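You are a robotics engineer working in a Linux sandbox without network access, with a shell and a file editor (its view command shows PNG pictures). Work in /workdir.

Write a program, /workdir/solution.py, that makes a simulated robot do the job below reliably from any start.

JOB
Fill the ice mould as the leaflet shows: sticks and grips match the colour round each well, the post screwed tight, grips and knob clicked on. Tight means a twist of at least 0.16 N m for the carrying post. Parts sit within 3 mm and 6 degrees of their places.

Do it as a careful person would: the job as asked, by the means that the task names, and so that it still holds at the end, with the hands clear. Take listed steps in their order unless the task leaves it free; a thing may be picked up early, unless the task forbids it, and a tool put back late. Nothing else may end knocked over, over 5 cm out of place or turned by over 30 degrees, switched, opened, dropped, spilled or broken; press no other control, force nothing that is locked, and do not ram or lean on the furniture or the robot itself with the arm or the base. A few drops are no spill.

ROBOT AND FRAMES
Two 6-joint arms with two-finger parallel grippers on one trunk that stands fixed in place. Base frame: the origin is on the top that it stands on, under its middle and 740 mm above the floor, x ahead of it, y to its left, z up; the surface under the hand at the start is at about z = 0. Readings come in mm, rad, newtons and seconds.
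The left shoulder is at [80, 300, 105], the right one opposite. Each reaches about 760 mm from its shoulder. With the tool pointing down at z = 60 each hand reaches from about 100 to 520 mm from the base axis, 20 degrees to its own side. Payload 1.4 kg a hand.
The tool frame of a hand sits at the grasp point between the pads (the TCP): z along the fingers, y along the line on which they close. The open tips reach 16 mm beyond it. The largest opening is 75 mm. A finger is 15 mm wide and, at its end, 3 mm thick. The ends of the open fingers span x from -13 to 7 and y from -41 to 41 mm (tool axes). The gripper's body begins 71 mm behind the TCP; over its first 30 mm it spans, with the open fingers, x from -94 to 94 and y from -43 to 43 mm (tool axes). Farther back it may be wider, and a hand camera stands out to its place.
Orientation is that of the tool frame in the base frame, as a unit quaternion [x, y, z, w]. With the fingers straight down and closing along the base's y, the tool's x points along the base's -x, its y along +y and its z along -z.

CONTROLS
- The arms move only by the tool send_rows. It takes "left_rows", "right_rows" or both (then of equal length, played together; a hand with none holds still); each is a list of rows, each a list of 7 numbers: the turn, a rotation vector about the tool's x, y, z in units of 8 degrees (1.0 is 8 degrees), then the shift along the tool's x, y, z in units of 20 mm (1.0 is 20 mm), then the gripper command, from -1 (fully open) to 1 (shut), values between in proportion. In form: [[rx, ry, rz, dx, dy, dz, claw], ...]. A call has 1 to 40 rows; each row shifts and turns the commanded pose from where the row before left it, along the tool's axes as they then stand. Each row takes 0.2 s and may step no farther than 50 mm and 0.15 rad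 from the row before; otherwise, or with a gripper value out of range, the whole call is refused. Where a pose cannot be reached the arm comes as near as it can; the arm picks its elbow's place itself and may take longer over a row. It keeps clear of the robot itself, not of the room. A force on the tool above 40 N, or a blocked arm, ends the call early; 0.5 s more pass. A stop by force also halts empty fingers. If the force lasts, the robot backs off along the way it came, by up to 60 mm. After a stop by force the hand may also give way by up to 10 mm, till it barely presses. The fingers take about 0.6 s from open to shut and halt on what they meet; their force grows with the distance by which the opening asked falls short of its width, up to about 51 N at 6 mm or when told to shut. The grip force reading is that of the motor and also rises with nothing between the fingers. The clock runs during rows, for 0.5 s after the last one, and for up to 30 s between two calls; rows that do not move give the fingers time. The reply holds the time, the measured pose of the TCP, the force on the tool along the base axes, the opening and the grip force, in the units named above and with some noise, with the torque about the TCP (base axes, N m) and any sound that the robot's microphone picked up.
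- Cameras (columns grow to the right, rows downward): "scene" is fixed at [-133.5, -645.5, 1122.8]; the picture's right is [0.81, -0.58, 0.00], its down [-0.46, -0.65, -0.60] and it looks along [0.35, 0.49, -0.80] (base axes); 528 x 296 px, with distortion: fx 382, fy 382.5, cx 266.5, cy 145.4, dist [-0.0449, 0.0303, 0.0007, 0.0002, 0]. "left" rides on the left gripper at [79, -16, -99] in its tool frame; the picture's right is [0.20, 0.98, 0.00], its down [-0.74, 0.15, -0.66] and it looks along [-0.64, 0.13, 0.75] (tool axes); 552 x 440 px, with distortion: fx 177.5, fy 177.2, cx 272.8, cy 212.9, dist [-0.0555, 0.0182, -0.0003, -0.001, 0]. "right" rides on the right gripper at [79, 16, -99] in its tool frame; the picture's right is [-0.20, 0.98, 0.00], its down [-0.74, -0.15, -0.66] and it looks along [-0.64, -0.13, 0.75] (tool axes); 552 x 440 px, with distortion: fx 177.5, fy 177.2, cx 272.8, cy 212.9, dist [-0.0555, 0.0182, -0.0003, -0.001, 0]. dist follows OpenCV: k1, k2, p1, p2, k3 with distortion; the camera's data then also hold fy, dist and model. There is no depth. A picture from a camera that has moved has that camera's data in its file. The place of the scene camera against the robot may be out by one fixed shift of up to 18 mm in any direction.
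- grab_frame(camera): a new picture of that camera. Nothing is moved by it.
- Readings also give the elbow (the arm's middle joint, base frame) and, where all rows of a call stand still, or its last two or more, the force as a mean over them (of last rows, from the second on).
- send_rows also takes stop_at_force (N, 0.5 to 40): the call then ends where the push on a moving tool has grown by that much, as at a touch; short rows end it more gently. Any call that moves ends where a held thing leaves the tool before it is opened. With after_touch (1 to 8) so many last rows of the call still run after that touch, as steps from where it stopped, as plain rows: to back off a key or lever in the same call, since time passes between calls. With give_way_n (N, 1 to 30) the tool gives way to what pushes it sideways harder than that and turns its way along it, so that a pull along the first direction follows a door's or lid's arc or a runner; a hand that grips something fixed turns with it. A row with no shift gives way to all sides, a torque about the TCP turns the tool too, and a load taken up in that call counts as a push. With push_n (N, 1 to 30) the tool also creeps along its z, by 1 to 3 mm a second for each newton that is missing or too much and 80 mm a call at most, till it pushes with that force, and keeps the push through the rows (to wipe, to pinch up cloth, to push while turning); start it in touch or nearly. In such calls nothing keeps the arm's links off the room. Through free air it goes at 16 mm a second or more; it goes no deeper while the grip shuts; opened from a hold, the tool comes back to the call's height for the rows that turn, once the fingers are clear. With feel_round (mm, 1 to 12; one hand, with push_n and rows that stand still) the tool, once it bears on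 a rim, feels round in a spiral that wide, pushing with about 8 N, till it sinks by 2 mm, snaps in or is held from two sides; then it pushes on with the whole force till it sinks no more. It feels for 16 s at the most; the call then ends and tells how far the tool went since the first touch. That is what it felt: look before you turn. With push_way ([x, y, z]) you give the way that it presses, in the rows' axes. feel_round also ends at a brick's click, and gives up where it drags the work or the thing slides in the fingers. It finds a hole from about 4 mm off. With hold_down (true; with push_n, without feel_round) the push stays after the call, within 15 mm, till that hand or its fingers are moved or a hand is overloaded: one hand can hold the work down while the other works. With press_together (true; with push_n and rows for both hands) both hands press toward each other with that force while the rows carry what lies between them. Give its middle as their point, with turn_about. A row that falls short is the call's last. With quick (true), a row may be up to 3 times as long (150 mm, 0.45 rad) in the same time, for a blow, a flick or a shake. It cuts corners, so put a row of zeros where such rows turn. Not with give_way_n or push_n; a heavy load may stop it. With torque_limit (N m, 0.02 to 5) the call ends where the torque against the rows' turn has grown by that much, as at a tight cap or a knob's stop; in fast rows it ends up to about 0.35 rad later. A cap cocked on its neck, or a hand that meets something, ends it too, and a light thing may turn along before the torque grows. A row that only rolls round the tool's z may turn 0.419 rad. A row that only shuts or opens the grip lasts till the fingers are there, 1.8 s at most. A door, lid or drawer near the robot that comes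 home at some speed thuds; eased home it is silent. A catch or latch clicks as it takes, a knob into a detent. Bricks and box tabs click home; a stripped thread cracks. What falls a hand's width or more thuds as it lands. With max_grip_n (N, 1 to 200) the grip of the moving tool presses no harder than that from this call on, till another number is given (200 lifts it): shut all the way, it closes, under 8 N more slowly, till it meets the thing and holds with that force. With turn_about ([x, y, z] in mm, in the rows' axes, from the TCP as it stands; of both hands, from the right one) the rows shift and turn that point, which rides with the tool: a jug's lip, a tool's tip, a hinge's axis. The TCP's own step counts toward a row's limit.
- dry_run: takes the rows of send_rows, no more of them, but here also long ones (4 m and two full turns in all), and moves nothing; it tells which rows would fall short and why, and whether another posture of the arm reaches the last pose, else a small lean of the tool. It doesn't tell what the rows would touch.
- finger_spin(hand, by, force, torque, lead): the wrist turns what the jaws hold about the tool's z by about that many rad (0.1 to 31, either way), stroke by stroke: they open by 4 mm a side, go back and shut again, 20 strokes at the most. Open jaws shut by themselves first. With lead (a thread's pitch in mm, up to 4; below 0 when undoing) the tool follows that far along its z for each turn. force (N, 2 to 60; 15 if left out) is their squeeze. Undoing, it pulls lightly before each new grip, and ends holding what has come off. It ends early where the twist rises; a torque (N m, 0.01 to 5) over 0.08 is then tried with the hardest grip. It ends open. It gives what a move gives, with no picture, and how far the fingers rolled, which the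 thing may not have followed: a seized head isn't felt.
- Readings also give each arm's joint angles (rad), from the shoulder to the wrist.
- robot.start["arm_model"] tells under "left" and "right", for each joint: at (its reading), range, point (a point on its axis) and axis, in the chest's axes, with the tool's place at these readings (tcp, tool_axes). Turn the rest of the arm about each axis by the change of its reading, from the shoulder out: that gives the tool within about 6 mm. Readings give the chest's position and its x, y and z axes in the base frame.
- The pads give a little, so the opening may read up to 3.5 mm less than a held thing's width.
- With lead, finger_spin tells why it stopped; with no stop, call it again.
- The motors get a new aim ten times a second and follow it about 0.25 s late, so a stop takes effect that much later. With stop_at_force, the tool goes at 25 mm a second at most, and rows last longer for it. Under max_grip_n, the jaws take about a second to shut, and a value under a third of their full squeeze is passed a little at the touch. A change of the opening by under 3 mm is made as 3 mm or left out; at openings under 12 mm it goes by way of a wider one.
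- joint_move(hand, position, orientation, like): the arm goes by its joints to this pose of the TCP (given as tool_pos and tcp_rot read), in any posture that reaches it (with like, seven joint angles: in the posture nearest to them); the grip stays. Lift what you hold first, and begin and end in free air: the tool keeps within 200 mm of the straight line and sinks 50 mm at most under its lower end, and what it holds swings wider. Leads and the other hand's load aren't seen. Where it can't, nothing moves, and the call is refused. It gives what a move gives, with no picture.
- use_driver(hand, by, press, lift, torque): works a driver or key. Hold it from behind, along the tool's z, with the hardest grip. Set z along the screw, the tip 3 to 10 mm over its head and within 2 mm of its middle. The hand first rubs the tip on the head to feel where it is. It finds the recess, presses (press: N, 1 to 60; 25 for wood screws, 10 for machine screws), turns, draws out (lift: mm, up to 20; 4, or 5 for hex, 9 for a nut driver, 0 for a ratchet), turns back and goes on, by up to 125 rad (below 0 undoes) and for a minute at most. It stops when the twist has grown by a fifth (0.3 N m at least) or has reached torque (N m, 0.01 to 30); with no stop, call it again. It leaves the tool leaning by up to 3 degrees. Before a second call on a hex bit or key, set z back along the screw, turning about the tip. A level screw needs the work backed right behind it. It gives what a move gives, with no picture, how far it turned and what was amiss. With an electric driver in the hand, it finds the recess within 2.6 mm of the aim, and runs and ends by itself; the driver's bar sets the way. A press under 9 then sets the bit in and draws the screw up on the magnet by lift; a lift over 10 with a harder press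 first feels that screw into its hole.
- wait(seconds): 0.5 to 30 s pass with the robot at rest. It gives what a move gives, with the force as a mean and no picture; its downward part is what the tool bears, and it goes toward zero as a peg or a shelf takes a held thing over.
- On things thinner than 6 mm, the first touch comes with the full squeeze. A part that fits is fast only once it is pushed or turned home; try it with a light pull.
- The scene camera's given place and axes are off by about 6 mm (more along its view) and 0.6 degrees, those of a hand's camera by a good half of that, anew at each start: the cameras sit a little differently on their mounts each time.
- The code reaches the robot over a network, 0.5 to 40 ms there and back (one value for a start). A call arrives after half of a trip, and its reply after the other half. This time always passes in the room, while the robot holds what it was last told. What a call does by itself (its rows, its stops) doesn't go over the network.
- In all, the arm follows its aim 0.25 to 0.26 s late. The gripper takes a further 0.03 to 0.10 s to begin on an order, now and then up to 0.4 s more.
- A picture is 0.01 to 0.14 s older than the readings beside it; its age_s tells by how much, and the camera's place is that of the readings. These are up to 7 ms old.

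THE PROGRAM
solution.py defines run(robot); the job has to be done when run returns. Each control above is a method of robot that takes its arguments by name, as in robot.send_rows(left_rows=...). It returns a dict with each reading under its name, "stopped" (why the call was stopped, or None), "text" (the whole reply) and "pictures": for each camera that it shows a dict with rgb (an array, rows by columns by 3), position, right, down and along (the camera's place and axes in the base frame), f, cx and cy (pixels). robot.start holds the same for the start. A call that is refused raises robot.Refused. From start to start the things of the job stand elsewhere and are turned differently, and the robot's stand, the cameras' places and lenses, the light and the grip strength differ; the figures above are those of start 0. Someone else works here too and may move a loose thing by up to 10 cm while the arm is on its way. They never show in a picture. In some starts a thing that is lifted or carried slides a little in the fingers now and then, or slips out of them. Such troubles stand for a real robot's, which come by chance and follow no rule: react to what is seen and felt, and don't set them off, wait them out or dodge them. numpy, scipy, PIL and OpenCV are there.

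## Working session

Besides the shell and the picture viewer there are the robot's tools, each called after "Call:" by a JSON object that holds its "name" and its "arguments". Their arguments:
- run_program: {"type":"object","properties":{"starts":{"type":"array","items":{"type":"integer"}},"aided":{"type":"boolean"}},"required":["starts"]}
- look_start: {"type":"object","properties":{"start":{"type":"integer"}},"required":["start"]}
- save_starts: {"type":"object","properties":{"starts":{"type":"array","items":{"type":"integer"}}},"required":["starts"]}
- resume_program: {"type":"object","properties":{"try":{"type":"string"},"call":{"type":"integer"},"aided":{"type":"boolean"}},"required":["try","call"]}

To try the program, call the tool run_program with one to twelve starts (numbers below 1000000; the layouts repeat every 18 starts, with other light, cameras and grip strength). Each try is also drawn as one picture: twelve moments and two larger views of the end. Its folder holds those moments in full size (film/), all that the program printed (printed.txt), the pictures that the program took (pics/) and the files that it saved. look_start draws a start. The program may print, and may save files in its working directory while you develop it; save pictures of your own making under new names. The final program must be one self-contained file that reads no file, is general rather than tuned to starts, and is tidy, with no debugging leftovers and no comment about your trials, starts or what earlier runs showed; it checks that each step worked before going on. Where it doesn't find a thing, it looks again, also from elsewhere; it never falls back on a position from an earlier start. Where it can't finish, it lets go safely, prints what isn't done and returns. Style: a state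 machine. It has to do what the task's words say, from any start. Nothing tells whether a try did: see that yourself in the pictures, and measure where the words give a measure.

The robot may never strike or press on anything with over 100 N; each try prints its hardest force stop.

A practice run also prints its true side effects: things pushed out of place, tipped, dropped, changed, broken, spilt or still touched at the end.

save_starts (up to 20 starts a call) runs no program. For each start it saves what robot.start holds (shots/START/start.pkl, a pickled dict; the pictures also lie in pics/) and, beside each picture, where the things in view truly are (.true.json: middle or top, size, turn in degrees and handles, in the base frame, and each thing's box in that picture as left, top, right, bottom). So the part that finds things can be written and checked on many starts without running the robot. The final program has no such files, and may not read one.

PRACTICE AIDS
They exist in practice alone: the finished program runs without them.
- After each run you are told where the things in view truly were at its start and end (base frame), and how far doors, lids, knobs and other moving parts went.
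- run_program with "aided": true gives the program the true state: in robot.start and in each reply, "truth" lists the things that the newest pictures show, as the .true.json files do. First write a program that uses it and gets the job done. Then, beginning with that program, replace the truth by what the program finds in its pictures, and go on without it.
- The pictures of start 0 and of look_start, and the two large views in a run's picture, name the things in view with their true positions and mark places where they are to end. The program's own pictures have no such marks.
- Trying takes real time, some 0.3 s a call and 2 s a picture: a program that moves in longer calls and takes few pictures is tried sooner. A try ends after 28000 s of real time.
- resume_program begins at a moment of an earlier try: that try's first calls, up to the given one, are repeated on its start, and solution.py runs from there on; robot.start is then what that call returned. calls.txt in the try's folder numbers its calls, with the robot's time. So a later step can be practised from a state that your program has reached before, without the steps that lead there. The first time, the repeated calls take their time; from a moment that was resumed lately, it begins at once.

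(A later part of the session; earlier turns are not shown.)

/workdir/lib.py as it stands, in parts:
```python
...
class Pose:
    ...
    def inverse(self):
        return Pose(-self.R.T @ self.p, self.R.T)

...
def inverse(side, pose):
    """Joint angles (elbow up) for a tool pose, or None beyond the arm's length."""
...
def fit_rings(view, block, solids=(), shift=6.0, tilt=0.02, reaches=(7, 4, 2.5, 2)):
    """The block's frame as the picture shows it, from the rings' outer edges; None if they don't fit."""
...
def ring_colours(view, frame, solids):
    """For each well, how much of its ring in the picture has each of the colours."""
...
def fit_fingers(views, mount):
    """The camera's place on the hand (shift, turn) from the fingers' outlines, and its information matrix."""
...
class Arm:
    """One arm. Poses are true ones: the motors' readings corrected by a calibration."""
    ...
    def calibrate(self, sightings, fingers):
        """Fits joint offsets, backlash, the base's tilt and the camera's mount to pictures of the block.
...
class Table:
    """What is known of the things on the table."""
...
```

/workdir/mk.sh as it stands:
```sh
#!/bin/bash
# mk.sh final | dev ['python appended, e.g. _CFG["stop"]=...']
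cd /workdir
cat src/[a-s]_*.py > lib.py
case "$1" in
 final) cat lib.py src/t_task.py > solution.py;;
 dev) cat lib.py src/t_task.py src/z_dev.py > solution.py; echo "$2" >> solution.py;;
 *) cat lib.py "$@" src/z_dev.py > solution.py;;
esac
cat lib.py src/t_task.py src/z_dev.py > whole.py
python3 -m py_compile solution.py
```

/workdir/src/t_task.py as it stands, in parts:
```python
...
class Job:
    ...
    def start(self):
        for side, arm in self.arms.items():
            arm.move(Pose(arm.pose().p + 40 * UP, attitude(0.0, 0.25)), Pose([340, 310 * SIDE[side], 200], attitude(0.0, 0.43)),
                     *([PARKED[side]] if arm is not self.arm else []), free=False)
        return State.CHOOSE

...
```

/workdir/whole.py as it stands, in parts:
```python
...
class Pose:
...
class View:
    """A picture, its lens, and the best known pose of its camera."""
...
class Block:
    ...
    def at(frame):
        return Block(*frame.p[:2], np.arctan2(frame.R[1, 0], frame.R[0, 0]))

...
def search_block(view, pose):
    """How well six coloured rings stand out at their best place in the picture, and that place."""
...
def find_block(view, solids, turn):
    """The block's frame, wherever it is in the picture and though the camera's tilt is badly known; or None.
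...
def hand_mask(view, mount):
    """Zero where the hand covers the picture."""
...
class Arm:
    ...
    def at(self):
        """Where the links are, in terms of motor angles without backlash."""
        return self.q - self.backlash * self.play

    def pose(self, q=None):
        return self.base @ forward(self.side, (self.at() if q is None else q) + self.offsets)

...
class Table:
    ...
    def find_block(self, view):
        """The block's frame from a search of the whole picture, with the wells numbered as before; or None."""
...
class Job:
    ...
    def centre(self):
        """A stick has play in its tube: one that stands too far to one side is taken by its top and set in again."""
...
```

```bash
cd /workdir && cp -r src src_042 && ./mk.sh final && cp solution.py sol_final_b.py && md5sum solution.py
```

```text
c4d5e4296717f266b864b75e43d38f3d  solution.py
```

Call:
{"name": "run_program", "arguments": {"starts": [147,148,149,150,151,152,153,154,155,156,157,158]}}

```text
start 147: the program ran to its end; ended at 794 s after 622 calls; force stops 0; side effects: none; picture: runs/043_start147/film.png
truly, at the start (base frame, mm): freezer block middle [374.0, 10.0, 22.0], turned -96.0 degrees; mould tube middle [262.0, 335.0, 29.0], turned -90.0 degrees; cucumber stick middle [397.0, 185.0, 34.0], turned -90.0 degrees; mould tube middle [262.0, 260.0, 29.0], turned -90.0 degrees; carrot stick middle [397.0, 335.0, 34.0], turned -90.0 degrees; mould tube middle [262.0, 185.0, 29.0], turned -90.0 degrees; beetroot stick middle [457.0, 260.0, 34.0], turned -90.0 degrees; mould tube middle [322.0, 335.0, 29.0], turned -90.0 degrees; cucumber stick middle [457.0, 335.0, 34.0], turned -90.0 degrees; mould tube middle [322.0, 260.0, 29.0],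 turned -90.0 degrees; carrot stick middle [457.0, 185.0, 34.0], turned -90.0 degrees; mould tube middle [322.0, 185.0, 29.0], turned -90.0 degrees; beetroot stick middle [397.0, 260.0, 34.0], turned -90.0 degrees; carrying post middle [438.0, -240.0, 61.0], turned -96.0 degrees; carrying knob middle [429.0, -335.0, 20.0], turned -96.0 degrees; green grip middle [314.0, -278.0, 29.0], turned -96.0 degrees
truly, at the end (base frame, mm): freezer block middle [374.0, 10.0, 22.0], turned -96.0 degrees; mould tube middle [426.0, -27.0, 35.0], turned -130.0 degrees; cucumber stick middle [368.0, -55.0, 44.0], turned -134.0 degrees; mould tube middle [367.0, -54.0, 35.0], turned -162.0 degrees; mould tube middle [432.0, 36.0, 35.0], turned -63.0 degrees; beetroot stick middle [316.0, -18.0, 44.0], turned -73.0 degrees; mould tube middle [380.0, 74.0, 35.0], turned -53.0 degrees; cucumber stick middle [381.0, 75.0, 44.0], turned 152.0 degrees; mould tube middle [316.0, -17.0, 35.0], turned 146.0 degrees; carrot stick middle [322.0, 46.0, 44.0], turned -52.0 degrees; mould tube middle [322.0, 47.0, 35.0], turned -104.0 degrees; beetroot stick middle [432.0, 37.0, 44.0], turned -139.0 degrees; carrying post middle [374.0, 10.0, 85.0], turned -59.0 degrees; carrying knob middle [374.0, 10.0, 144.0], turned -58.0 degrees; green grip middle [367.0, -54.0, 76.0], turned -61.0 degrees; orange grip middle [426.0, -27.0, 76.0], turned -24.0 degrees
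ALIGN: the post has slid in the fingers
The mould is filled.

start 148: the program ran to its end; ended at 855 s after 682 calls; force stops 0; side effects: none; picture: runs/043_start148/film.png
truly, at the start (base frame, mm): freezer block middle [371.0, -97.0, 22.0], turned -92.0 degrees; mould tube middle [266.0, 254.0, 29.0], turned -95.0 degrees; cucumber stick middle [389.0, 94.0, 34.0], turned -95.0 degrees; carrot stick middle [401.0, 243.0, 34.0], turned -95.0 degrees; mould tube middle [255.0, 104.0, 29.0], turned -95.0 degrees; beetroot stick middle [455.0, 164.0, 34.0], turned -95.0 degrees; mould tube middle [326.0, 249.0, 29.0], turned -95.0 degrees; cucumber stick middle [461.0, 239.0, 34.0], turned -95.0 degrees; mould tube middle [320.0, 174.0, 29.0], turned -95.0 degrees; carrot stick middle [449.0, 89.0, 34.0], turned -95.0 degrees; mould tube middle [314.0, 100.0, 29.0], turned -95.0 degrees; beetroot stick middle [395.0, 169.0, 34.0], turned -95.0 degrees; carrying post middle [439.0, -337.0, 61.0], turned -92.0 degrees; carrying knob middle [435.0, -432.0, 20.0], turned -92.0 degrees; green grip middle [317.0, -382.0, 29.0], turned -92.0 degrees; orange grip middle [254.0, -455.0, 29.0], turned -92.0 degrees
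truly, at the end (base frame, mm): freezer block middle [371.0, -97.0, 22.0], turned -92.0 degrees; mould tube middle [369.0, -161.0, 35.0], turned -112.0 degrees; cucumber stick middle [370.0, -162.0, 44.0], turned -79.0 degrees; mould tube middle [427.0, -67.0, 35.0], turned 171.0 degrees; mould tube middle [425.0, -131.0, 35.0], turned 152.0 degrees; beetroot stick middle [316.0, -128.0, 44.0], turned -134.0 degrees; mould tube middle [314.0, -126.0, 35.0], turned -90.0 degrees; cucumber stick middle [373.0, -33.0, 44.0], turned -135.0 degrees; mould tube middle [373.0, -33.0, 35.0], turned -159.0 degrees; carrot stick middle [317.0, -65.0, 44.0], turned -121.0 degrees; mould tube middle [317.0, -63.0, 35.0], turned -98.0 degrees; beetroot stick middle [428.0, -68.0, 44.0], turned -126.0 degrees; carrying post middle [371.0, -97.0, 85.0], turned -45.0 degrees; carrying knob middle [371.0, -97.0, 144.0], turned -38.0 degrees; green grip middle [369.0, -161.0, 76.0], turned -47.0 degrees; orange grip middle [425.0, -131.0, 76.0], turned -12.0 degrees
The mould is filled.

start 149: the program ran to its end; ended at 948 s after 763 calls; force stops 0; side effects: none; picture: runs/043_start149/film.png
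truly, at the start (base frame, mm): freezer block middle [373.0, -7.0, 22.0], turned -98.0 degrees; mould tube middle [259.0, 368.0, 29.0], turned -94.0 degrees; cucumber stick middle [383.0, 208.0, 34.0], turned -94.0 degrees; mould tube middle [254.0, 293.0, 29.0], turned -94.0 degrees; carrot stick middle [394.0, 358.0, 34.0], turned -94.0 degrees; mould tube middle [248.0, 219.0, 29.0], turned -94.0 degrees; beetroot stick middle [448.0, 279.0, 34.0], turned -94.0 degrees; mould tube middle [319.0, 364.0, 29.0], turned -94.0 degrees; cucumber stick middle [454.0, 353.0, 34.0], turned -94.0 degrees; mould tube middle [314.0, 289.0, 29.0], turned -94.0 degrees; carrot stick middle [443.0, 204.0, 34.0], turned -94.0 degrees; mould tube middle [308.0, 214.0, 29.0], turned -94.0 degrees; beetroot stick middle [388.0, 283.0, 34.0], turned -94.0 degrees; carrying post middle [423.0, -226.0, 61.0], turned -91.0 degrees; carrying knob middle [420.0, -321.0, 20.0], turned -91.0 degrees; green grip middle [301.0, -273.0, 29.0], turned -91.0 degrees
truly, at the end (base frame, mm): freezer block middle [373.0, -7.0, 22.0], turned -98.0 degrees; mould tube middle [433.0, 17.0, 35.0], turned 130.0 degrees; cucumber stick middle [364.0, -72.0, 44.0], turned -96.0 degrees; mould tube middle [364.0, -71.0, 35.0], turned -94.0 degrees; mould tube middle [423.0, -47.0, 35.0], turned -62.0 degrees; beetroot stick middle [314.0, -31.0, 44.0], turned -138.0 degrees; mould tube middle [322.0, 32.0, 35.0], turned -152.0 degrees; cucumber stick middle [383.0, 55.0, 44.0], turned -138.0 degrees; mould tube middle [313.0, -31.0, 35.0], turned -72.0 degrees; carrot stick middle [323.0, 31.0, 44.0], turned -124.0 degrees; mould tube middle [383.0, 56.0, 35.0], turned -159.0 degrees; beetroot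 stick middle [433.0, 18.0, 44.0], turned -147.0 degrees; carrying post middle [373.0, -7.0, 85.0], turned -53.0 degrees; carrying knob middle [373.0, -7.0, 144.0], turned -45.0 degrees; green grip middle [364.0, -71.0, 76.0], turned -61.0 degrees; orange grip middle [423.0, -47.0, 76.0], turned -22.0 degrees
The mould is filled.

start 150: the program ran to its end; ended at 850 s after 653 calls; force stops 0; side effects: none; picture: runs/043_start150/film.png
truly, at the start (base frame, mm): freezer block middle [352.0, 12.0, 22.0], turned -87.0 degrees; mould tube middle [262.0, 335.0, 29.0], turned -90.0 degrees; cucumber stick middle [397.0, 185.0, 34.0], turned -90.0 degrees; mould tube middle [262.0, 260.0, 29.0], turned -90.0 degrees; carrot stick middle [397.0, 335.0, 34.0], turned -90.0 degrees; mould tube middle [262.0, 185.0, 29.0], turned -90.0 degrees; beetroot stick middle [457.0, 260.0, 34.0], turned -90.0 degrees; mould tube middle [322.0, 335.0, 29.0], turned -90.0 degrees; cucumber stick middle [457.0, 335.0, 34.0], turned -90.0 degrees; mould tube middle [322.0, 260.0, 29.0], turned -90.0 degrees; carrot stick middle [457.0, 185.0, 34.0], turned -90.0 degrees; mould tube middle [322.0, 185.0, 29.0], turned -90.0 degrees; beetroot stick middle [397.0, 260.0, 34.0], turned -90.0 degrees; carrying post middle [419.0, -197.0, 61.0], turned -83.0 degrees; carrying knob middle [431.0, -291.0, 20.0], turned -83.0 degrees; green grip middle [306.0, -262.0, 29.0], turned -83.0 degrees
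truly, at the end (base frame, mm): freezer block middle [352.0, 12.0, 22.0], turned -87.0 degrees; mould tube middle [409.0, -17.0, 35.0], turned -116.0 degrees; cucumber stick middle [355.0, -54.0, 44.0], turned -135.0 degrees; mould tube middle [355.0, -52.0, 35.0], turned -143.0 degrees; carrot stick middle [410.0, -17.0, 44.0], turned -112.0 degrees; mould tube middle [406.0, 47.0, 35.0], turned -50.0 degrees; beetroot stick middle [299.0, -23.0, 44.0], turned -138.0 degrees; mould tube middle [298.0, -23.0, 35.0], turned -73.0 degrees; cucumber stick middle [349.0, 76.0, 44.0], turned -135.0 degrees; mould tube middle [349.0, 76.0, 35.0], turned -152.0 degrees; carrot stick middle [295.0, 42.0, 44.0], turned -122.0 degrees; mould tube middle [295.0, 42.0, 35.0], turned -101.0 degrees; beetroot stick middle [407.0, 46.0, 44.0], turned -134.0 degrees; carrying post middle [352.0, 12.0, 85.0], turned -52.0 degrees; carrying knob middle [352.0, 12.0, 144.0], turned -38.0 degrees; green grip middle [355.0, -52.0, 76.0], turned -52.0 degrees
The mould is filled.

start 151: the program ran to its end; ended at 788 s after 631 calls; force stops 0; side effects: none; picture: runs/043_start151/film.png
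truly, at the start (base frame, mm): freezer block middle [356.0, -84.0, 22.0], turned -86.0 degrees; mould tube middle [264.0, 246.0, 29.0], turned -93.0 degrees; cucumber stick middle [391.0, 90.0, 34.0], turned -93.0 degrees; mould tube middle [260.0, 171.0, 29.0], turned -93.0 degrees; carrot stick middle [398.0, 239.0, 34.0], turned -93.0 degrees; beetroot stick middle [455.0, 162.0, 34.0], turned -93.0 degrees; mould tube middle [323.0, 243.0, 29.0], turned -93.0 degrees; cucumber stick middle [458.0, 237.0, 34.0], turned -93.0 degrees; mould tube middle [320.0, 168.0, 29.0], turned -93.0 degrees; carrot stick middle [451.0, 87.0, 34.0], turned -93.0 degrees; mould tube middle [316.0, 93.0, 29.0], turned -93.0 degrees; beetroot stick middle [395.0, 165.0, 34.0], turned -93.0 degrees; carrying post middle [443.0, -292.0, 61.0], turned -93.0 degrees; carrying knob middle [438.0, -387.0, 20.0], turned -93.0 degrees; green grip middle [320.0, -336.0, 29.0], turned -93.0 degrees; orange grip middle [256.0, -407.0, 29.0], turned -93.0 degrees
truly, at the end (base frame, mm): freezer block middle [356.0, -84.0, 22.0], turned -86.0 degrees; mould tube middle [360.0, -148.0, 35.0], turned -95.0 degrees; cucumber stick middle [361.0, -148.0, 44.0], turned -70.0 degrees; mould tube middle [408.0, -48.0, 35.0], turned -171.0 degrees; carrot stick middle [414.0, -112.0, 44.0], turned 176.0 degrees; mould tube middle [413.0, -112.0, 35.0], turned 158.0 degrees; beetroot stick middle [303.0, -119.0, 44.0], turned -132.0 degrees; mould tube middle [302.0, -119.0, 35.0], turned -76.0 degrees; cucumber stick middle [350.0, -21.0, 44.0], turned -131.0 degrees; mould tube middle [351.0, -20.0, 35.0], turned -134.0 degrees; carrot stick middle [299.0, -57.0, 44.0], turned -123.0 degrees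; mould tube middle [298.0, -56.0, 35.0], turned -85.0 degrees; beetroot stick middle [409.0, -49.0, 44.0], turned -116.0 degrees; carrying post middle [356.0, -84.0, 85.0], turned -48.0 degrees; carrying knob middle [356.0, -84.0, 144.0], turned -43.0 degrees; green grip middle [360.0, -148.0, 76.0], turned -57.0 degrees
The mould is filled.

start 152: the program ran to its end; ended at 853 s after 661 calls; force stops 0; side effects: none; picture: runs/043_start152/film.png
truly, at the start (base frame, mm): freezer block middle [393.0, -128.0, 22.0], turned -89.0 degrees; mould tube middle [262.0, 185.0, 29.0], turned -90.0 degrees; cucumber stick middle [397.0, 35.0, 34.0], turned -90.0 degrees; mould tube middle [262.0, 110.0, 29.0], turned -90.0 degrees; carrot stick middle [397.0, 185.0, 34.0], turned -90.0 degrees; mould tube middle [262.0, 35.0, 29.0], turned -90.0 degrees; beetroot stick middle [457.0, 110.0, 34.0], turned -90.0 degrees; mould tube middle [322.0, 185.0, 29.0], turned -90.0 degrees; cucumber stick middle [457.0, 185.0, 34.0], turned -90.0 degrees; mould tube middle [322.0, 110.0, 29.0], turned -90.0 degrees; carrot stick middle [457.0, 35.0, 34.0], turned -90.0 degrees; mould tube middle [322.0, 35.0, 29.0], turned -90.0 degrees; beetroot stick middle [397.0, 110.0, 34.0], turned -90.0 degrees; carrying post middle [442.0, -358.0, 61.0], turned -86.0 degrees; carrying knob middle [448.0, -453.0, 20.0], turned -86.0 degrees; green grip middle [325.0, -416.0, 29.0], turned -86.0 degrees
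truly, at the end (base frame, mm): freezer block middle [393.0, -128.0, 22.0], turned -89.0 degrees; mould tube middle [448.0, -95.0, 35.0], turned -173.0 degrees; cucumber stick middle [392.0, -63.0, 44.0], turned -103.0 degrees; mould tube middle [338.0, -161.0, 35.0], turned -52.0 degrees; carrot stick middle [337.0, -99.0, 44.0], turned -127.0 degrees; mould tube middle [449.0, -159.0, 35.0], turned -149.0 degrees; beetroot stick middle [337.0, -163.0, 44.0], turned -122.0 degrees; mould tube middle [392.0, -64.0, 35.0], turned -171.0 degrees; cucumber stick middle [394.0, -193.0, 44.0], turned -117.0 degrees; mould tube middle [337.0, -97.0, 35.0], turned -94.0 degrees; carrot stick middle [451.0, -159.0, 44.0], turned -77.0 degrees; mould tube middle [395.0, -192.0, 35.0], turned 125.0 degrees; beetroot stick middle [448.0, -94.0, 44.0], turned -108.0 degrees; carrying post middle [393.0, -128.0, 85.0], turned -39.0 degrees; carrying knob middle [393.0, -128.0, 144.0], turned -38.0 degrees; green grip middle [395.0, -192.0, 76.0], turned -45.0 degrees
PICK: the tube isn't where it was
The mould is filled.

start 153: the program ran to its end; ended at 842 s after 683 calls; force stops 0; side effects: none; picture: runs/043_start153/film.png
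truly, at the start (base frame, mm): freezer block middle [305.0, -55.0, 22.0], turned -90.0 degrees; mould tube middle [209.0, 288.0, 29.0], turned -94.0 degrees; cucumber stick middle [334.0, 130.0, 34.0], turned -94.0 degrees; mould tube middle [204.0, 213.0, 29.0], turned -94.0 degrees; carrot stick middle [344.0, 279.0, 34.0], turned -94.0 degrees; mould tube middle [200.0, 138.0, 29.0], turned -94.0 degrees; beetroot stick middle [399.0, 201.0, 34.0], turned -94.0 degrees; mould tube middle [269.0, 284.0, 29.0], turned -94.0 degrees; cucumber stick middle [404.0, 276.0, 34.0], turned -94.0 degrees; mould tube middle [264.0, 209.0, 29.0], turned -94.0 degrees; carrot stick middle [394.0, 126.0, 34.0], turned -94.0 degrees; mould tube middle [260.0, 135.0, 29.0], turned -94.0 degrees; beetroot stick middle [339.0, 205.0, 34.0], turned -94.0 degrees; carrying post middle [402.0, -268.0, 61.0], turned -88.0 degrees; carrying knob middle [404.0, -363.0, 20.0], turned -88.0 degrees; green grip middle [283.0, -321.0, 29.0], turned -88.0 degrees
truly, at the end (base frame, mm): freezer block middle [305.0, -55.0, 22.0], turned -90.0 degrees; mould tube middle [359.0, -87.0, 35.0], turned -148.0 degrees; cucumber stick middle [301.0, -120.0, 44.0], turned -135.0 degrees; mould tube middle [304.0, -119.0, 35.0], turned -155.0 degrees; carrot stick middle [361.0, -87.0, 44.0], turned -143.0 degrees; mould tube middle [249.0, -87.0, 35.0], turned -38.0 degrees; beetroot stick middle [249.0, -88.0, 44.0], turned -137.0 degrees; mould tube middle [360.0, -23.0, 35.0], turned 137.0 degrees; cucumber stick middle [305.0, 7.0, 44.0], turned -144.0 degrees; mould tube middle [305.0, 9.0, 35.0], turned -176.0 degrees; carrot stick middle [250.0, -24.0, 44.0], turned -125.0 degrees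; mould tube middle [249.0, -23.0, 35.0], turned -84.0 degrees; beetroot stick middle [360.0, -24.0, 44.0], turned -130.0 degrees; carrying post middle [305.0, -55.0, 85.0], turned -44.0 degrees; carrying knob middle [305.0, -55.0, 144.0], turned -34.0 degrees; green grip middle [304.0, -119.0, 76.0], turned -46.0 degrees
The mould is filled.

start 154: the program ran to its end; ended at 813 s after 672 calls; force stops 0; side effects: none; picture: runs/043_start154/film.png
truly, at the start (base frame, mm): freezer block middle [301.0, 11.0, 22.0], turned -97.0 degrees; mould tube middle [212.0, 335.0, 29.0], turned -90.0 degrees; cucumber stick middle [347.0, 185.0, 34.0], turned -90.0 degrees; carrot stick middle [347.0, 335.0, 34.0], turned -90.0 degrees; beetroot stick middle [407.0, 260.0, 34.0], turned -90.0 degrees; mould tube middle [272.0, 335.0, 29.0], turned -90.0 degrees; cucumber stick middle [407.0, 335.0, 34.0], turned -90.0 degrees; mould tube middle [272.0, 260.0, 29.0], turned -90.0 degrees; carrot stick middle [407.0, 185.0, 34.0], turned -90.0 degrees; mould tube middle [272.0, 185.0, 29.0], turned -90.0 degrees; beetroot stick middle [347.0, 260.0, 34.0], turned -90.0 degrees; carrying post middle [389.0, -223.0, 61.0], turned -83.0 degrees; carrying knob middle [400.0, -318.0, 20.0], turned -83.0 degrees; green grip middle [276.0, -287.0, 29.0], turned -83.0 degrees; orange grip middle [225.0, -369.0, 29.0], turned -83.0 degrees; purple grip middle [207.0, -220.0, 29.0], turned -83.0 degrees
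truly, at the end (base frame, mm): freezer block middle [301.0, 11.0, 22.0], turned -97.0 degrees; mould tube middle [352.0, -28.0, 35.0], turned -154.0 degrees; cucumber stick middle [293.0, -53.0, 44.0], turned -139.0 degrees; mould tube middle [293.0, -52.0, 35.0], turned -176.0 degrees; carrot stick middle [353.0, -30.0, 44.0], turned -161.0 degrees; mould tube middle [360.0, 36.0, 35.0], turned -27.0 degrees; beetroot stick middle [242.0, -15.0, 44.0], turned -143.0 degrees; mould tube middle [242.0, -14.0, 35.0], turned -92.0 degrees; cucumber stick middle [310.0, 74.0, 44.0], turned -140.0 degrees; mould tube middle [309.0, 75.0, 35.0], turned 162.0 degrees; carrot stick middle [251.0, 48.0, 44.0], turned -125.0 degrees; mould tube middle [250.0, 49.0, 35.0], turned -101.0 degrees; beetroot stick middle [361.0, 35.0, 44.0], turned -144.0 degrees; carrying post middle [301.0, 11.0, 85.0], turned -49.0 degrees; carrying knob middle [301.0, 11.0, 144.0], turned -27.0 degrees; green grip middle [293.0, -52.0, 76.0], turned -26.0 degrees
The mould is filled.

start 155: the program ran to its end; ended at 796 s after 622 calls; force stops 0; side effects: none; picture: runs/043_start155/film.png
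truly, at the start (base frame, mm): freezer block middle [313.0, -59.0, 22.0], turned -84.0 degrees; mould tube middle [212.0, 285.0, 29.0], turned -90.0 degrees; cucumber stick middle [347.0, 135.0, 34.0], turned -90.0 degrees; carrot stick middle [347.0, 285.0, 34.0], turned -90.0 degrees; mould tube middle [212.0, 135.0, 29.0], turned -90.0 degrees; beetroot stick middle [407.0, 210.0, 34.0], turned -90.0 degrees; mould tube middle [272.0, 285.0, 29.0], turned -90.0 degrees; cucumber stick middle [407.0, 285.0, 34.0], turned -90.0 degrees; mould tube middle [272.0, 210.0, 29.0], turned -90.0 degrees; carrot stick middle [407.0, 135.0, 34.0], turned -90.0 degrees; beetroot stick middle [347.0, 210.0, 34.0], turned -90.0 degrees; carrying post middle [391.0, -266.0, 61.0], turned -89.0 degrees; carrying knob middle [393.0, -361.0, 20.0], turned -89.0 degrees; green grip middle [272.0, -318.0, 29.0], turned -89.0 degrees; orange grip middle [214.0, -394.0, 29.0], turned -89.0 degrees; purple grip middle [211.0, -244.0, 29.0], turned -89.0 degrees
truly, at the end (base frame, mm): freezer block middle [313.0, -59.0, 22.0], turned -84.0 degrees; mould tube middle [320.0, -123.0, 35.0], turned 179.0 degrees; cucumber stick middle [320.0, -124.0, 44.0], turned -124.0 degrees; mould tube middle [371.0, -85.0, 35.0], turned -122.0 degrees; carrot stick middle [371.0, -85.0, 44.0], turned -137.0 degrees; mould tube middle [364.0, -22.0, 35.0], turned -154.0 degrees; beetroot stick middle [366.0, -22.0, 44.0], turned -127.0 degrees; mould tube middle [261.0, -97.0, 35.0], turned -96.0 degrees; cucumber stick middle [305.0, 2.0, 44.0], turned -139.0 degrees; mould tube middle [254.0, -33.0, 35.0], turned -90.0 degrees; carrot stick middle [254.0, -34.0, 44.0], turned -137.0 degrees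; mould tube middle [306.0, 4.0, 35.0], turned -125.0 degrees; beetroot stick middle [261.0, -97.0, 44.0], turned -135.0 degrees; carrying post middle [313.0, -59.0, 85.0], turned -59.0 degrees; carrying knob middle [313.0, -59.0, 144.0], turned -34.0 degrees; green grip middle [320.0, -123.0, 76.0], turned -35.0 degrees
The mould is filled.

start 156: the program ran to its end; ended at 874 s after 715 calls; force stops 0; side effects: none; picture: runs/043_start156/film.png
truly, at the start (base frame, mm): freezer block middle [293.0, 8.0, 22.0], turned -86.0 degrees; mould tube middle [214.0, 358.0, 29.0], turned -93.0 degrees; cucumber stick middle [342.0, 201.0, 34.0], turned -93.0 degrees; mould tube middle [211.0, 283.0, 29.0], turned -93.0 degrees; carrot stick middle [349.0, 351.0, 34.0], turned -93.0 degrees; mould tube middle [207.0, 208.0, 29.0], turned -93.0 degrees; beetroot stick middle [405.0, 273.0, 34.0], turned -93.0 degrees; mould tube middle [274.0, 355.0, 29.0], turned -93.0 degrees; cucumber stick middle [409.0, 348.0, 34.0], turned -93.0 degrees; mould tube middle [271.0, 280.0, 29.0], turned -93.0 degrees; carrot stick middle [402.0, 199.0, 34.0], turned -93.0 degrees; mould tube middle [267.0, 205.0, 29.0], turned -93.0 degrees; beetroot stick middle [346.0, 276.0, 34.0], turned -93.0 degrees; carrying post middle [403.0, -225.0, 61.0], turned -90.0 degrees; carrying knob middle [403.0, -320.0, 20.0], turned -90.0 degrees; green grip middle [283.0, -275.0, 29.0], turned -90.0 degrees
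truly, at the end (base frame, mm): freezer block middle [293.0, 8.0, 22.0], turned -86.0 degrees; mould tube middle [298.0, -55.0, 35.0], turned 161.0 degrees; cucumber stick middle [298.0, -57.0, 44.0], turned -143.0 degrees; mould tube middle [350.0, -19.0, 35.0], turned -167.0 degrees; carrot stick middle [352.0, -19.0, 44.0], turned -151.0 degrees; mould tube middle [345.0, 45.0, 35.0], turned 144.0 degrees; beetroot stick middle [240.0, -29.0, 44.0], turned -149.0 degrees; mould tube middle [288.0, 73.0, 35.0], turned 157.0 degrees; cucumber stick middle [289.0, 73.0, 44.0], turned -147.0 degrees; mould tube middle [239.0, -28.0, 35.0], turned -81.0 degrees; carrot stick middle [235.0, 35.0, 44.0], turned -134.0 degrees; mould tube middle [235.0, 36.0, 35.0], turned -106.0 degrees; beetroot stick middle [346.0, 44.0, 44.0], turned -138.0 degrees; carrying post middle [293.0, 8.0, 85.0], turned -42.0 degrees; carrying knob middle [293.0, 8.0, 144.0], turned -31.0 degrees; green grip middle [298.0, -55.0, 76.0], turned -43.0 degrees
The mould is filled.

start 157: the program ran to its end; ended at 803 s after 648 calls; force stops 0; side effects: none; picture: runs/043_start157/film.png
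truly, at the start (base frame, mm): freezer block middle [295.0, -44.0, 22.0], turned -95.0 degrees; mould tube middle [212.0, 285.0, 29.0], turned -90.0 degrees; cucumber stick middle [347.0, 135.0, 34.0], turned -90.0 degrees; carrot stick middle [347.0, 285.0, 34.0], turned -90.0 degrees; mould tube middle [212.0, 135.0, 29.0], turned -90.0 degrees; beetroot stick middle [407.0, 210.0, 34.0], turned -90.0 degrees; mould tube middle [272.0, 285.0, 29.0], turned -90.0 degrees; cucumber stick middle [407.0, 285.0, 34.0], turned -90.0 degrees; mould tube middle [272.0, 210.0, 29.0], turned -90.0 degrees; carrot stick middle [407.0, 135.0, 34.0], turned -90.0 degrees; beetroot stick middle [347.0, 210.0, 34.0], turned -90.0 degrees; carrying post middle [400.0, -259.0, 61.0], turned -95.0 degrees; carrying knob middle [391.0, -354.0, 20.0], turned -95.0 degrees; green grip middle [276.0, -297.0, 29.0], turned -95.0 degrees; orange grip middle [209.0, -366.0, 29.0], turned -95.0 degrees; purple grip middle [224.0, -217.0, 29.0], turned -95.0 degrees
truly, at the end (base frame, mm): freezer block middle [295.0, -44.0, 22.0], turned -96.0 degrees; mould tube middle [347.0, -81.0, 35.0], turned -170.0 degrees; cucumber stick middle [289.0, -107.0, 44.0], turned -125.0 degrees; mould tube middle [289.0, -108.0, 35.0], turned -150.0 degrees; mould tube middle [237.0, -70.0, 35.0], turned -31.0 degrees; beetroot stick middle [238.0, -72.0, 44.0], turned -77.0 degrees; mould tube middle [353.0, -17.0, 35.0], turned -88.0 degrees; cucumber stick middle [302.0, 20.0, 44.0], turned -64.0 degrees; mould tube middle [301.0, 20.0, 35.0], turned -135.0 degrees; carrot stick middle [243.0, -8.0, 44.0], turned -64.0 degrees; mould tube middle [243.0, -7.0, 35.0], turned -106.0 degrees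; beetroot stick middle [353.0, -19.0, 44.0], turned -133.0 degrees; carrying post middle [295.0, -44.0, 85.0], turned -50.0 degrees; carrying knob middle [295.0, -44.0, 144.0], turned -39.0 degrees; green grip middle [289.0, -108.0, 76.0], turned -55.0 degrees; orange grip middle [347.0, -81.0, 76.0], turned -21.0 degrees
PICK: the tube isn't where it was
The mould is filled.

start 158: the program ran to its end; ended at 951 s after 763 calls; force stops 0; side effects: none; picture: runs/043_start158/film.png
truly, at the start (base frame, mm): freezer block middle [369.0, -148.0, 22.0], turned -91.0 degrees; mould tube middle [262.0, 185.0, 29.0], turned -90.0 degrees; cucumber stick middle [397.0, 35.0, 34.0], turned -90.0 degrees; mould tube middle [262.0, 110.0, 29.0], turned -90.0 degrees; carrot stick middle [397.0, 185.0, 34.0], turned -90.0 degrees; mould tube middle [262.0, 35.0, 29.0], turned -90.0 degrees; beetroot stick middle [457.0, 110.0, 34.0], turned -90.0 degrees; mould tube middle [322.0, 185.0, 29.0], turned -90.0 degrees; cucumber stick middle [457.0, 185.0, 34.0], turned -90.0 degrees; mould tube middle [322.0, 110.0, 29.0], turned -90.0 degrees; carrot stick middle [457.0, 35.0, 34.0], turned -90.0 degrees; mould tube middle [322.0, 35.0, 29.0], turned -90.0 degrees; beetroot stick middle [397.0, 110.0, 34.0], turned -90.0 degrees; carrying post middle [429.0, -398.0, 61.0], turned -97.0 degrees; carrying knob middle [417.0, -492.0, 20.0], turned -97.0 degrees; green grip middle [303.0, -433.0, 29.0], turned -97.0 degrees
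truly, at the end (base frame, mm): freezer block middle [369.0, -148.0, 22.0], turned -91.0 degrees; mould tube middle [424.0, -117.0, 35.0], turned -147.0 degrees; cucumber stick middle [367.0, -213.0, 44.0], turned -120.0 degrees; mould tube middle [313.0, -179.0, 35.0], turned -70.0 degrees; carrot stick middle [314.0, -115.0, 44.0], turned -134.0 degrees; mould tube middle [423.0, -181.0, 35.0], turned 165.0 degrees; beetroot stick middle [313.0, -179.0, 44.0], turned -125.0 degrees; mould tube middle [369.0, -84.0, 35.0], turned -173.0 degrees; cucumber stick middle [369.0, -84.0, 44.0], turned -130.0 degrees; mould tube middle [314.0, -115.0, 35.0], turned -96.0 degrees; carrot stick middle [423.0, -182.0, 44.0], turned -99.0 degrees; mould tube middle [368.0, -212.0, 35.0], turned 163.0 degrees; beetroot stick middle [423.0, -118.0, 44.0], turned -107.0 degrees; carrying post middle [369.0, -148.0, 85.0], turned -58.0 degrees; carrying knob middle [369.0, -148.0, 144.0], turned -45.0 degrees; green grip middle [368.0, -212.0, 76.0], turned -55.0 degrees
CALIBRATE: the block can't be found
The mould is filled.
```

```bash
cd /workdir && export OMP_NUM_THREADS=1 && ls runs/043_start158/pics | grep png | head -50 | tr '\n' ' '; echo; cat runs/043_start158/pics/$(ls runs/043_start158/pics | grep json | sed -n 5p) | tr -d ' \n' | cut -c1-600; echo; sed -n 1,12p runs/043_start158/calls.txt | tr '\n' ';'; cat show.py
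```

```text
000_left.png 000_right.png 000_scene.png 006_left.png 010_left.png 013_left.png 017_left.png 020_left.png 024_left.png 027_left.png 031_left.png 034_left.png 038_left.png 041_left.png 045_left.png 048_left.png 052_left.png 055_left.png 059_left.png 062_left.png 066_left.png 069_left.png 073_left.png 077_left.png 080_left.png 084_left.png 088_left.png 096_left.png 100_left.png 104_left.png 107_left.png 111_left.png 114_left.png 118_left.png 121_left.png 125_left.png 128_left.png 132_left.png 138_right.png 141_right.png 144_right.png 148_right.png 151_right.png 155_right.png 158_right.png 161_right.png 165_right.png 168_right.png 172_right.png 174_right.png 
{"position":[318.4,85.6,237.1],"right":[0.9249,0.3722,-0.0765],"down":[0.235,-0.4023,0.8848],"along":[0.2987,-0.8364,-0.4596],"f":177.5,"cx":272.8,"cy":212.9,"fy":177.2,"dist":[-0.0555,0.0182,-0.0003,-0.001,0],"model":"radial","age_s":0.044}

1 2.8 s send_rows;2 6.9 s send_rows;3 7.6 s joint_move;4 10.6 s send_rows;5 10.6 s grab_frame;6 11.6 s joint_move;7 14.3 s send_rows;8 14.4 s grab_frame;9 15.7 s joint_move;10 17.8 s send_rows;11 17.8 s grab_frame;12 18.7 s joint_move;import sys,numpy as np,cv2
from PIL import Image
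def show(files,out,cols=3,sc=1.0,flip=True):
    ims=[]
    for f in files:
        im=np.array(Image.open(f).convert('RGB')) if isinstance(f,str) else f
        if flip and im.shape[0]>300: im=im[::-1,::-1]
        im=cv2.resize(np.ascontiguousarray(im),None,fx=sc,fy=sc,interpolation=cv2.INTER_CUBIC)
        if isinstance(f,str): cv2.putText(im,f.split('/')[-1][:-4],(5,20),0,0.6,(255,0,0),2)
        ims.append(im)
    H=max(i.shape[0] for i in ims);W=max(i.shape[1] for i in ims)
    M=np.zeros((H*((len(ims)+cols-1)//cols),W*cols,3),np.uint8)
    for k,im in enumerate(ims): M[k//cols*H:k//cols*H+im.shape[0],k%cols*W:k%cols*W+im.shape[1]]=im
    Image.fromarray(M).save(out)
if __name__=='__main__': show(sys.argv[3:],'view/a.png',int(sys.argv[1]),float(sys.argv[2]))
def crop(f,x0,y0,w,h,sc):
    im=(np.array(Image.open(f).convert('RGB')) if isinstance(f,str) else f)[::-1,::-1][y0:y0+h,x0:x0+w]
    return cv2.resize(np.ascontiguousarray(im),None,fx=sc,fy=sc,interpolation=cv2.INTER_CUBIC)
```

```bash
cd /workdir && export OMP_NUM_THREADS=1 && cat > q_158.py <<'E'
from whole import *
import glob,json,sys
from PIL import Image
np.set_printoptions(precision=2,suppress=True,linewidth=200)
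def pic(f,gap=75.0):
    d=json.load(open(f[:-4]+'.json'));d['rgb']=np.array(Image.open(f).convert('RGB'));v=View(d);v.gap=gap
    s=1 if 'left' in f else -1
    R=np.array([[.2*s,.98,0],[-.74,.15*s,-.66],[-.64,.13*s,.75]]).T;u,_,w=np.linalg.svd(R);v.mount=Pose([79,-16*s,-99],u@w);v.free*=hand_mask(v,v.mount);return v
if __name__=='__main__':
  for f in sorted(glob.glob('runs/043_start158/pics/*left.png'))[1:36]:
    v=pic(f);sc,b=search_block(v,v.pose);fr=find_block(v,[],0.0)
    print(f[-12:-9],v.pose.p,'score %.2f'%sc,b.centre[:2],None if fr is None else (fr.p,np.degrees(Block.at(fr).turn).round(1)))
E
python3 q_158.py; P=runs/043_start158/pics; python3 show.py 3 0.75 $P/006_left.png $P/010_left.png $P/013_left.png $P/041_left.png $P/084_left.png $P/096_left.png
```

```text
006 [202.6 164.  255.9] score 0.23 [298. -22.] None
010 [318.4  85.6 237.1] score 0.50 [ 364. -128.] (array([ 365.17, -135.6 ,   21.06]), np.float64(25.1))
013 [301.5   5.6 183.5] score 0.52 [ 372. -128.] (array([ 374.44, -134.28,   22.25]), np.float64(25.7))
017 [280.2 -39.4 161.6] score 0.57 [ 374. -132.] (array([ 375.92, -135.12,   25.88]), np.float64(25.5))
020 [328.2  -4.4 177.8] score 0.23 [ 370. -118.] (array([ 370.56, -125.68,   13.82]), np.float64(25.6))
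024 [292.6   2.4 204.5] score 0.82 [ 388. -148.] (array([ 382.89, -140.68,   39.5 ]), np.float64(26.1))
027 [263.1 -58.  212.6] score 0.49 [ 378. -130.] (array([ 380.36, -133.48,   27.01]), np.float64(25.5))
031 [252.  -33.9 181.3] score 0.53 [ 372. -126.] (array([ 376.59, -130.04,   23.27]), np.float64(26.1))
034 [194.2 -99.  189.6] score 0.56 [ 372. -130.] (array([ 376.67, -130.57,   25.66]), np.float64(25.6))
038 [ 267.5 -100.4  176.6] score 0.42 [ 370. -124.] (array([ 375.37, -127.56,   25.6 ]), np.float64(26.0))
041 [210.3 -57.7 188.4] score 0.67 [ 374. -138.] (array([ 372.09, -137.96,   31.52]), np.float64(26.0))
045 [217.2 -91.2 188.8] score 0.49 [ 364. -128.] (array([ 370.5 , -130.36,   22.99]), np.float64(25.3))
048 [195.5 -99.5 200.7] score 0.63 [ 376. -132.] (array([ 378.19, -133.36,   28.07]), np.float64(25.3))
052 [275.1 -26.5 208.5] score 0.51 [ 374. -124.] (array([ 376.89, -128.75,   23.58]), np.float64(25.9))
055 [249.4  14.3 197.6] score 0.53 [ 370. -130.] (array([ 375.49, -136.19,   21.62]), np.float64(25.5))
059 [361.8  39.3 187. ] score 0.59 [ 374. -128.] (array([ 375.11, -134.18,   23.04]), np.float64(25.9))
062 [329.3 -13.8 192.2] score 0.41 [ 372. -128.] (array([ 375.27, -133.86,   21.75]), np.float64(25.5))
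066 [348.7  46.2 205.5] score 0.79 [ 382. -158.] (array([ 379.98, -148.6 ,   38.29]), np.float64(25.9))
069 [296.1   9.1 194.8] score 0.64 [ 374. -132.] (array([ 377.14, -137.29,   24.16]), np.float64(25.8))
073 [359.   49.2 190. ] score 0.63 [ 372. -134.] (array([ 373.2 , -139.33,   24.95]), np.float64(25.7))
077 [358.7   9.3 174.2] score 0.65 [ 374. -138.] (array([ 374.83, -140.21,   27.69]), np.float64(25.3))
080 [323.2 -28.1 164.5] score 0.47 [ 376. -128.] (array([ 376.94, -130.75,   26.06]), np.float64(26.1))
084 [226.2 -73.8 174.7] score 0.65 [ 376. -132.] (array([ 378.33, -133.84,   27.49]), np.float64(25.7))
088 [240.9 -39.7 173.7] score 0.49 [ 374. -126.] (array([ 379.41, -129.78,   22.48]), np.float64(26.2))
096 [201.9 182.1 255.1] score 0.20 [ 218. -296.] None
100 [229.6  84.8 285.8] score 0.41 [ 360. -122.] (array([ 365.83, -132.31,   16.79]), np.float64(25.2))
104 [255.2 -14.2 185. ] score 0.56 [ 372. -132.] (array([ 376.69, -135.83,   23.97]), np.float64(25.6))
107 [289.2 -27.6 167.8] score 0.56 [ 376. -130.] (array([ 378.12, -132.97,   25.05]), np.float64(25.9))
111 [206.8 -26.8 182.9] score 0.46 [ 370. -128.] (array([ 377.25, -133.1 ,   21.69]), np.float64(25.9))
114 [197.1 -96.3 172.5] score 0.44 [ 364. -128.] (array([ 372.85, -129.61,   22.23]), np.float64(25.8))
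118 [ 199.9 -137.7  170.2] score 0.58 [ 374. -130.] (array([ 375.99, -130.27,   27.5 ]), np.float64(25.6))
121 [333.8 -32.9 162.7] score 0.68 [ 382. -140.] (array([ 382.68, -141.43,   29.63]), np.float64(25.7))
125 [361.6  32.1 170. ] score 0.81 [ 378. -144.] (array([ 377.27, -143.08,   30.41]), np.float64(25.8))
128 [281.  221.1 244.1] score 0.21 [ 334. -146.] (array([ 354.2 , -138.19,   15.64]), np.float64(25.6))
132 [198.8 187.8 286.1] score 0.25 [294. -20.] (array([ 351.09, -135.03,    7.61]), np.float64(25.5))
```

View /workdir/view/a.png

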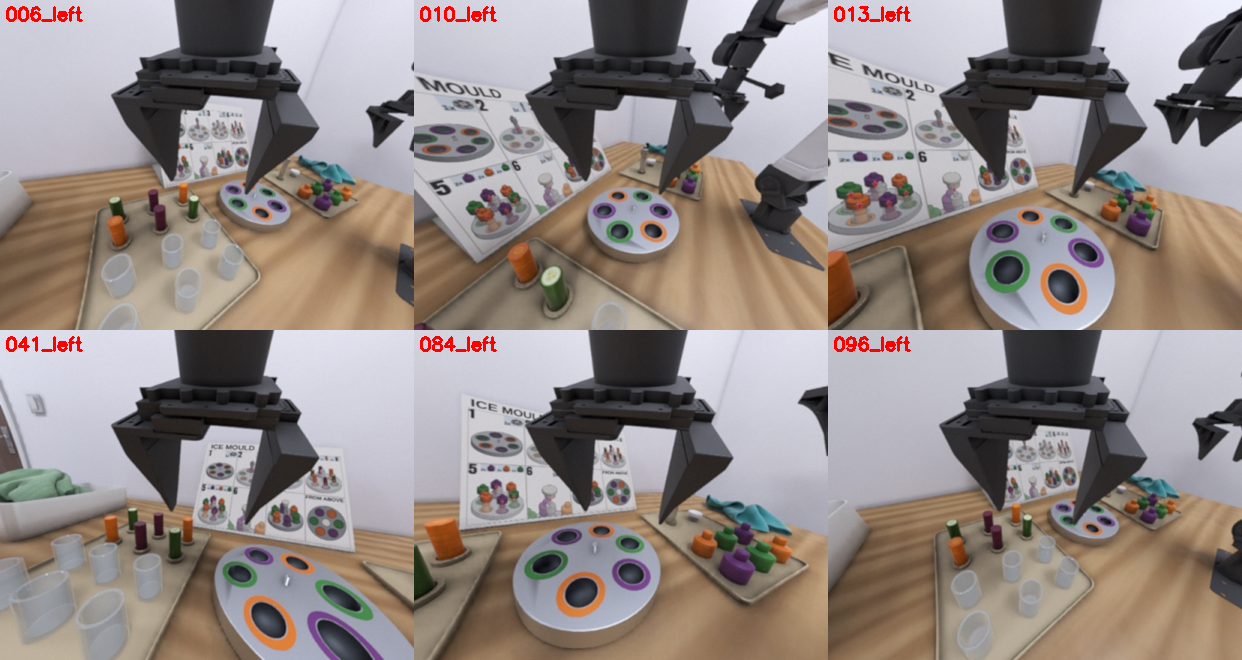

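```bash
cd /workdir && export OMP_NUM_THREADS=1 && cat > q_158b.py <<'E'
from q_158 import *
import pickle,os
def raw(f):
    d=json.load(open(f[:-4]+'.json'));d['rgb']=np.array(Image.open(f).convert('RGB'));return d
class Rb: pass
rb=Rb();rb.start=pickle.load(open('shots/158/start.pkl','rb'))
arm=Arm(rb,'left');table=Table();F=sorted(glob.glob('runs/043_start158/pics/*left.png'))
def tour(F):
  views,sightings=[arm.first_view],[]
  for f in F:
    view=View(raw(f));q=inverse('left',view.pose@arm.given_mount.inverse());arm.play=np.sign(q-arm.q);arm.q=q
    view.q,view.play,view.gap=q,arm.play,75.0;view.pose=arm.pose()@arm.mount;view.free*=hand_mask(view,arm.mount);views.append(view)
    frame=fit_rings(view,table.block,[],10,.04,(10,7,4,2.5,2)) if sightings else None;how='track'
    if frame is None: frame,sightings,how=table.find_block(view),[],'find'
    if frame is None: print(f[-12:-9],'none');continue
    table.votes+=ring_colours(view,frame,[]);sightings.append((view,frame.inverse()@view.pose));fingers=fit_fingers(views,arm.given_mount)
    table.block,m=arm.calibrate(sightings,fingers);ms=[m]
    while m>1.5 and len(sightings)>2: del sightings[0];table.block,m=arm.calibrate(sightings,fingers);ms.append(m)
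    print(f[-12:-9],how,len(sightings),np.array(ms),table.block.centre[:2],'fing',fingers[0]*[1,1,1,1e3,1e3,1e3],arm.offsets*1000)
    if len(sightings)==8: return
tour(F[1:25]);print('again');tour(F[25:34])
E
echo
```

```text
(no output)
```

Call:
{"name": "save_starts", "arguments": {"starts": [158,153]}}

```text
shots/158: start.pkl, pics/000_scene.true.json, pics/000_right.true.json, pics/000_left.true.json
shots/153: start.pkl, pics/000_scene.true.json, pics/000_right.true.json, pics/000_left.true.json
```

```bash
cd /workdir && export OMP_NUM_THREADS=1 && python3 q_158b.py 2>&1 | cut -c1-190
```

```text
006 none
010 find 1 [0.01] [ 375.96 -149.27] fing [ 0.32 -0.49  1.22  0.07  0.75 -1.35] [ -0.     3.71 -10.57 -37.   -12.29  -3.37]
013 track 2 [0.14] [ 383.81 -151.6 ] fing [ 0.36 -0.56  1.28  0.03 -0.01 -1.81] [  0.    11.25  -9.16 -53.2   -1.39  50.28]
017 track 3 [0.2] [ 387.06 -155.37] fing [ 0.33 -0.51  1.28  0.14  0.56 -1.51] [  0.    33.38 -35.47 -50.39  -3.18  47.23]
020 find 1 [0.01] [ 382.14 -148.91] fing [ 0.34 -0.52  1.31  0.48  0.31 -1.74] [ -0.    -4.58 -27.63 -54.98 -15.67   0.48]
024 find 1 [0.01] [ 383.25 -151.57] fing [ 0.33 -0.5   1.33  0.6   0.45 -1.69] [  0.    23.85   2.08 -31.4  -10.77   6.59]
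027 find 1 [0.01] [ 385.8  -153.43] fing [ 0.33 -0.5   1.34  0.52  0.58 -1.61] [ -0.    11.74 -13.31 -46.76 -19.87  12.3 ]
031 track 2 [0.18] [ 388.12 -152.71] fing [ 0.33 -0.51  1.35  0.54  0.45 -1.73] [  0.    30.2  -46.62 -34.54   5.4   48.56]
034 track 3 [0.41] [ 386.8  -152.91] fing [ 0.33 -0.5   1.35  0.56  0.57 -1.65] [  0.    23.06 -42.33 -35.88   5.37  55.25]
038 track 4 [0.64] [ 384.11 -152.15] fing [ 0.34 -0.51  1.37  0.43  0.47 -1.63] [  0.    20.09 -34.83 -37.18  -0.29  59.91]
041 find 1 [0.01] [ 386.49 -154.15] fing [ 0.34 -0.51  1.38  0.41  0.55 -1.6 ] [  0.    21.64  -3.07 -53.58   5.14  27.4 ]
045 find 1 [0.01] [ 381.65 -154.83] fing [ 0.34 -0.52  1.37  0.36  0.49 -1.64] [  0.    10.74 -16.54 -59.17  -5.68  22.92]
048 track 2 [0.18] [ 381.02 -154.88] fing [ 0.34 -0.51  1.37  0.39  0.58 -1.6 ] [  0.    32.74 -39.7  -38.21  -9.22  63.53]
052 track 3 [0.62] [ 376.6  -155.46] fing [ 0.33 -0.51  1.35  0.34  0.69 -1.57] [  0.    -8.18 -14.34 -38.89 -22.28  70.36]
055 track 4 [0.98] [ 380.24 -157.93] fing [ 0.33 -0.51  1.37  0.33  0.66 -1.54] [  0.     7.04 -18.24 -51.22 -15.66  67.6 ]
059 track 5 [1.3] [ 382.35 -154.84] fing [ 0.33 -0.51  1.35  0.29  0.74 -1.51] [  0.    11.2  -18.43 -47.55  -5.28  65.62]
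062 track 4 [3.69 3.55 0.83] [ 390.79 -144.37] fing [ 0.33 -0.51  1.38  0.31  0.57 -1.55] [  0.    -1.55  30.04 -79.32  27.16  40.74]
066 find 1 [0.] [ 379.3 -150.6] fing [ 0.33 -0.52  1.37  0.27  0.6  -1.57] [ 0.   14.58  4.98 -9.62 -0.   -5.62]
069 find 1 [0.] [ 380.21 -149.91] fing [ 0.33 -0.51  1.38  0.23  0.68 -1.51] [ -0.     2.88  -7.61 -28.28 -17.17   1.8 ]
073 track 2 [0.18] [ 383.76 -151.74] fing [ 0.33 -0.51  1.37  0.18  0.69 -1.48] [  0.    13.52 -16.76 -42.88  -1.24  40.3 ]
077 track 3 [0.24] [ 384.11 -155.11] fing [ 0.33 -0.5   1.38  0.23  0.65 -1.46] [  0.    28.89 -32.05 -43.52  -6.11  48.56]
080 track 4 [0.52] [ 382.54 -152.82] fing [ 0.32 -0.5   1.39  0.17  0.66 -1.43] [  0.    30.26 -33.19 -39.59  -5.72  59.38]
084 track 5 [0.52] [ 382.08 -152.37] fing [ 0.32 -0.51  1.39  0.17  0.71 -1.46] [  0.    29.28 -36.   -35.99  -4.65  58.21]
088 track 6 [0.79] [ 383.21 -153.02] fing [ 0.32 -0.5   1.39  0.17  0.76 -1.43] [  0.    28.94 -24.38 -47.57  -3.64  57.59]
again
096 none
100 find 1 [0.01] [ 376.36 -152.95] fing [ 0.34 -0.46  1.19  0.87  0.77 -1.43] [ -0.     2.35  -9.65 -44.75 -16.02   3.27]
104 track 2 [0.08] [ 385.86 -153.74] fing [ 0.32 -0.44  1.24  0.78  0.95 -1.25] [  0.    25.34 -26.52 -49.31   0.16  44.74]
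107 track 3 [0.24] [ 387.88 -153.91] fing [ 0.28 -0.43  1.26  0.86  1.25 -1.3 ] [  0.    28.49 -24.68 -54.28   2.15  36.78]
111 track 4 [0.3] [ 386.92 -155.14] fing [ 0.29 -0.45  1.28  0.53  1.26 -1.19] [  0.    27.79 -21.42 -59.17  -1.4   46.68]
114 track 5 [0.45] [ 386.53 -155.75] fing [ 0.27 -0.42  1.33  0.56  1.33 -1.02] [  0.    29.44 -22.28 -59.69  -0.54  52.45]
118 track 6 [0.61] [ 386.62 -155.81] fing [ 0.28 -0.43  1.33  0.52  1.25 -1.02] [  0.    26.68 -14.82 -66.82  -0.17  54.05]
121 track 7 [0.91] [ 387.37 -156.97] fing [ 0.29 -0.45  1.31  0.47  1.26 -1.12] [  0.    33.94 -31.28 -57.37   1.65  52.81]
125 track 8 [1.08] [ 389.6  -158.12] fing [ 0.29 -0.46  1.32  0.36  1.21 -1.12] [  0.    30.21 -31.97 -59.74   6.79  53.34]
```

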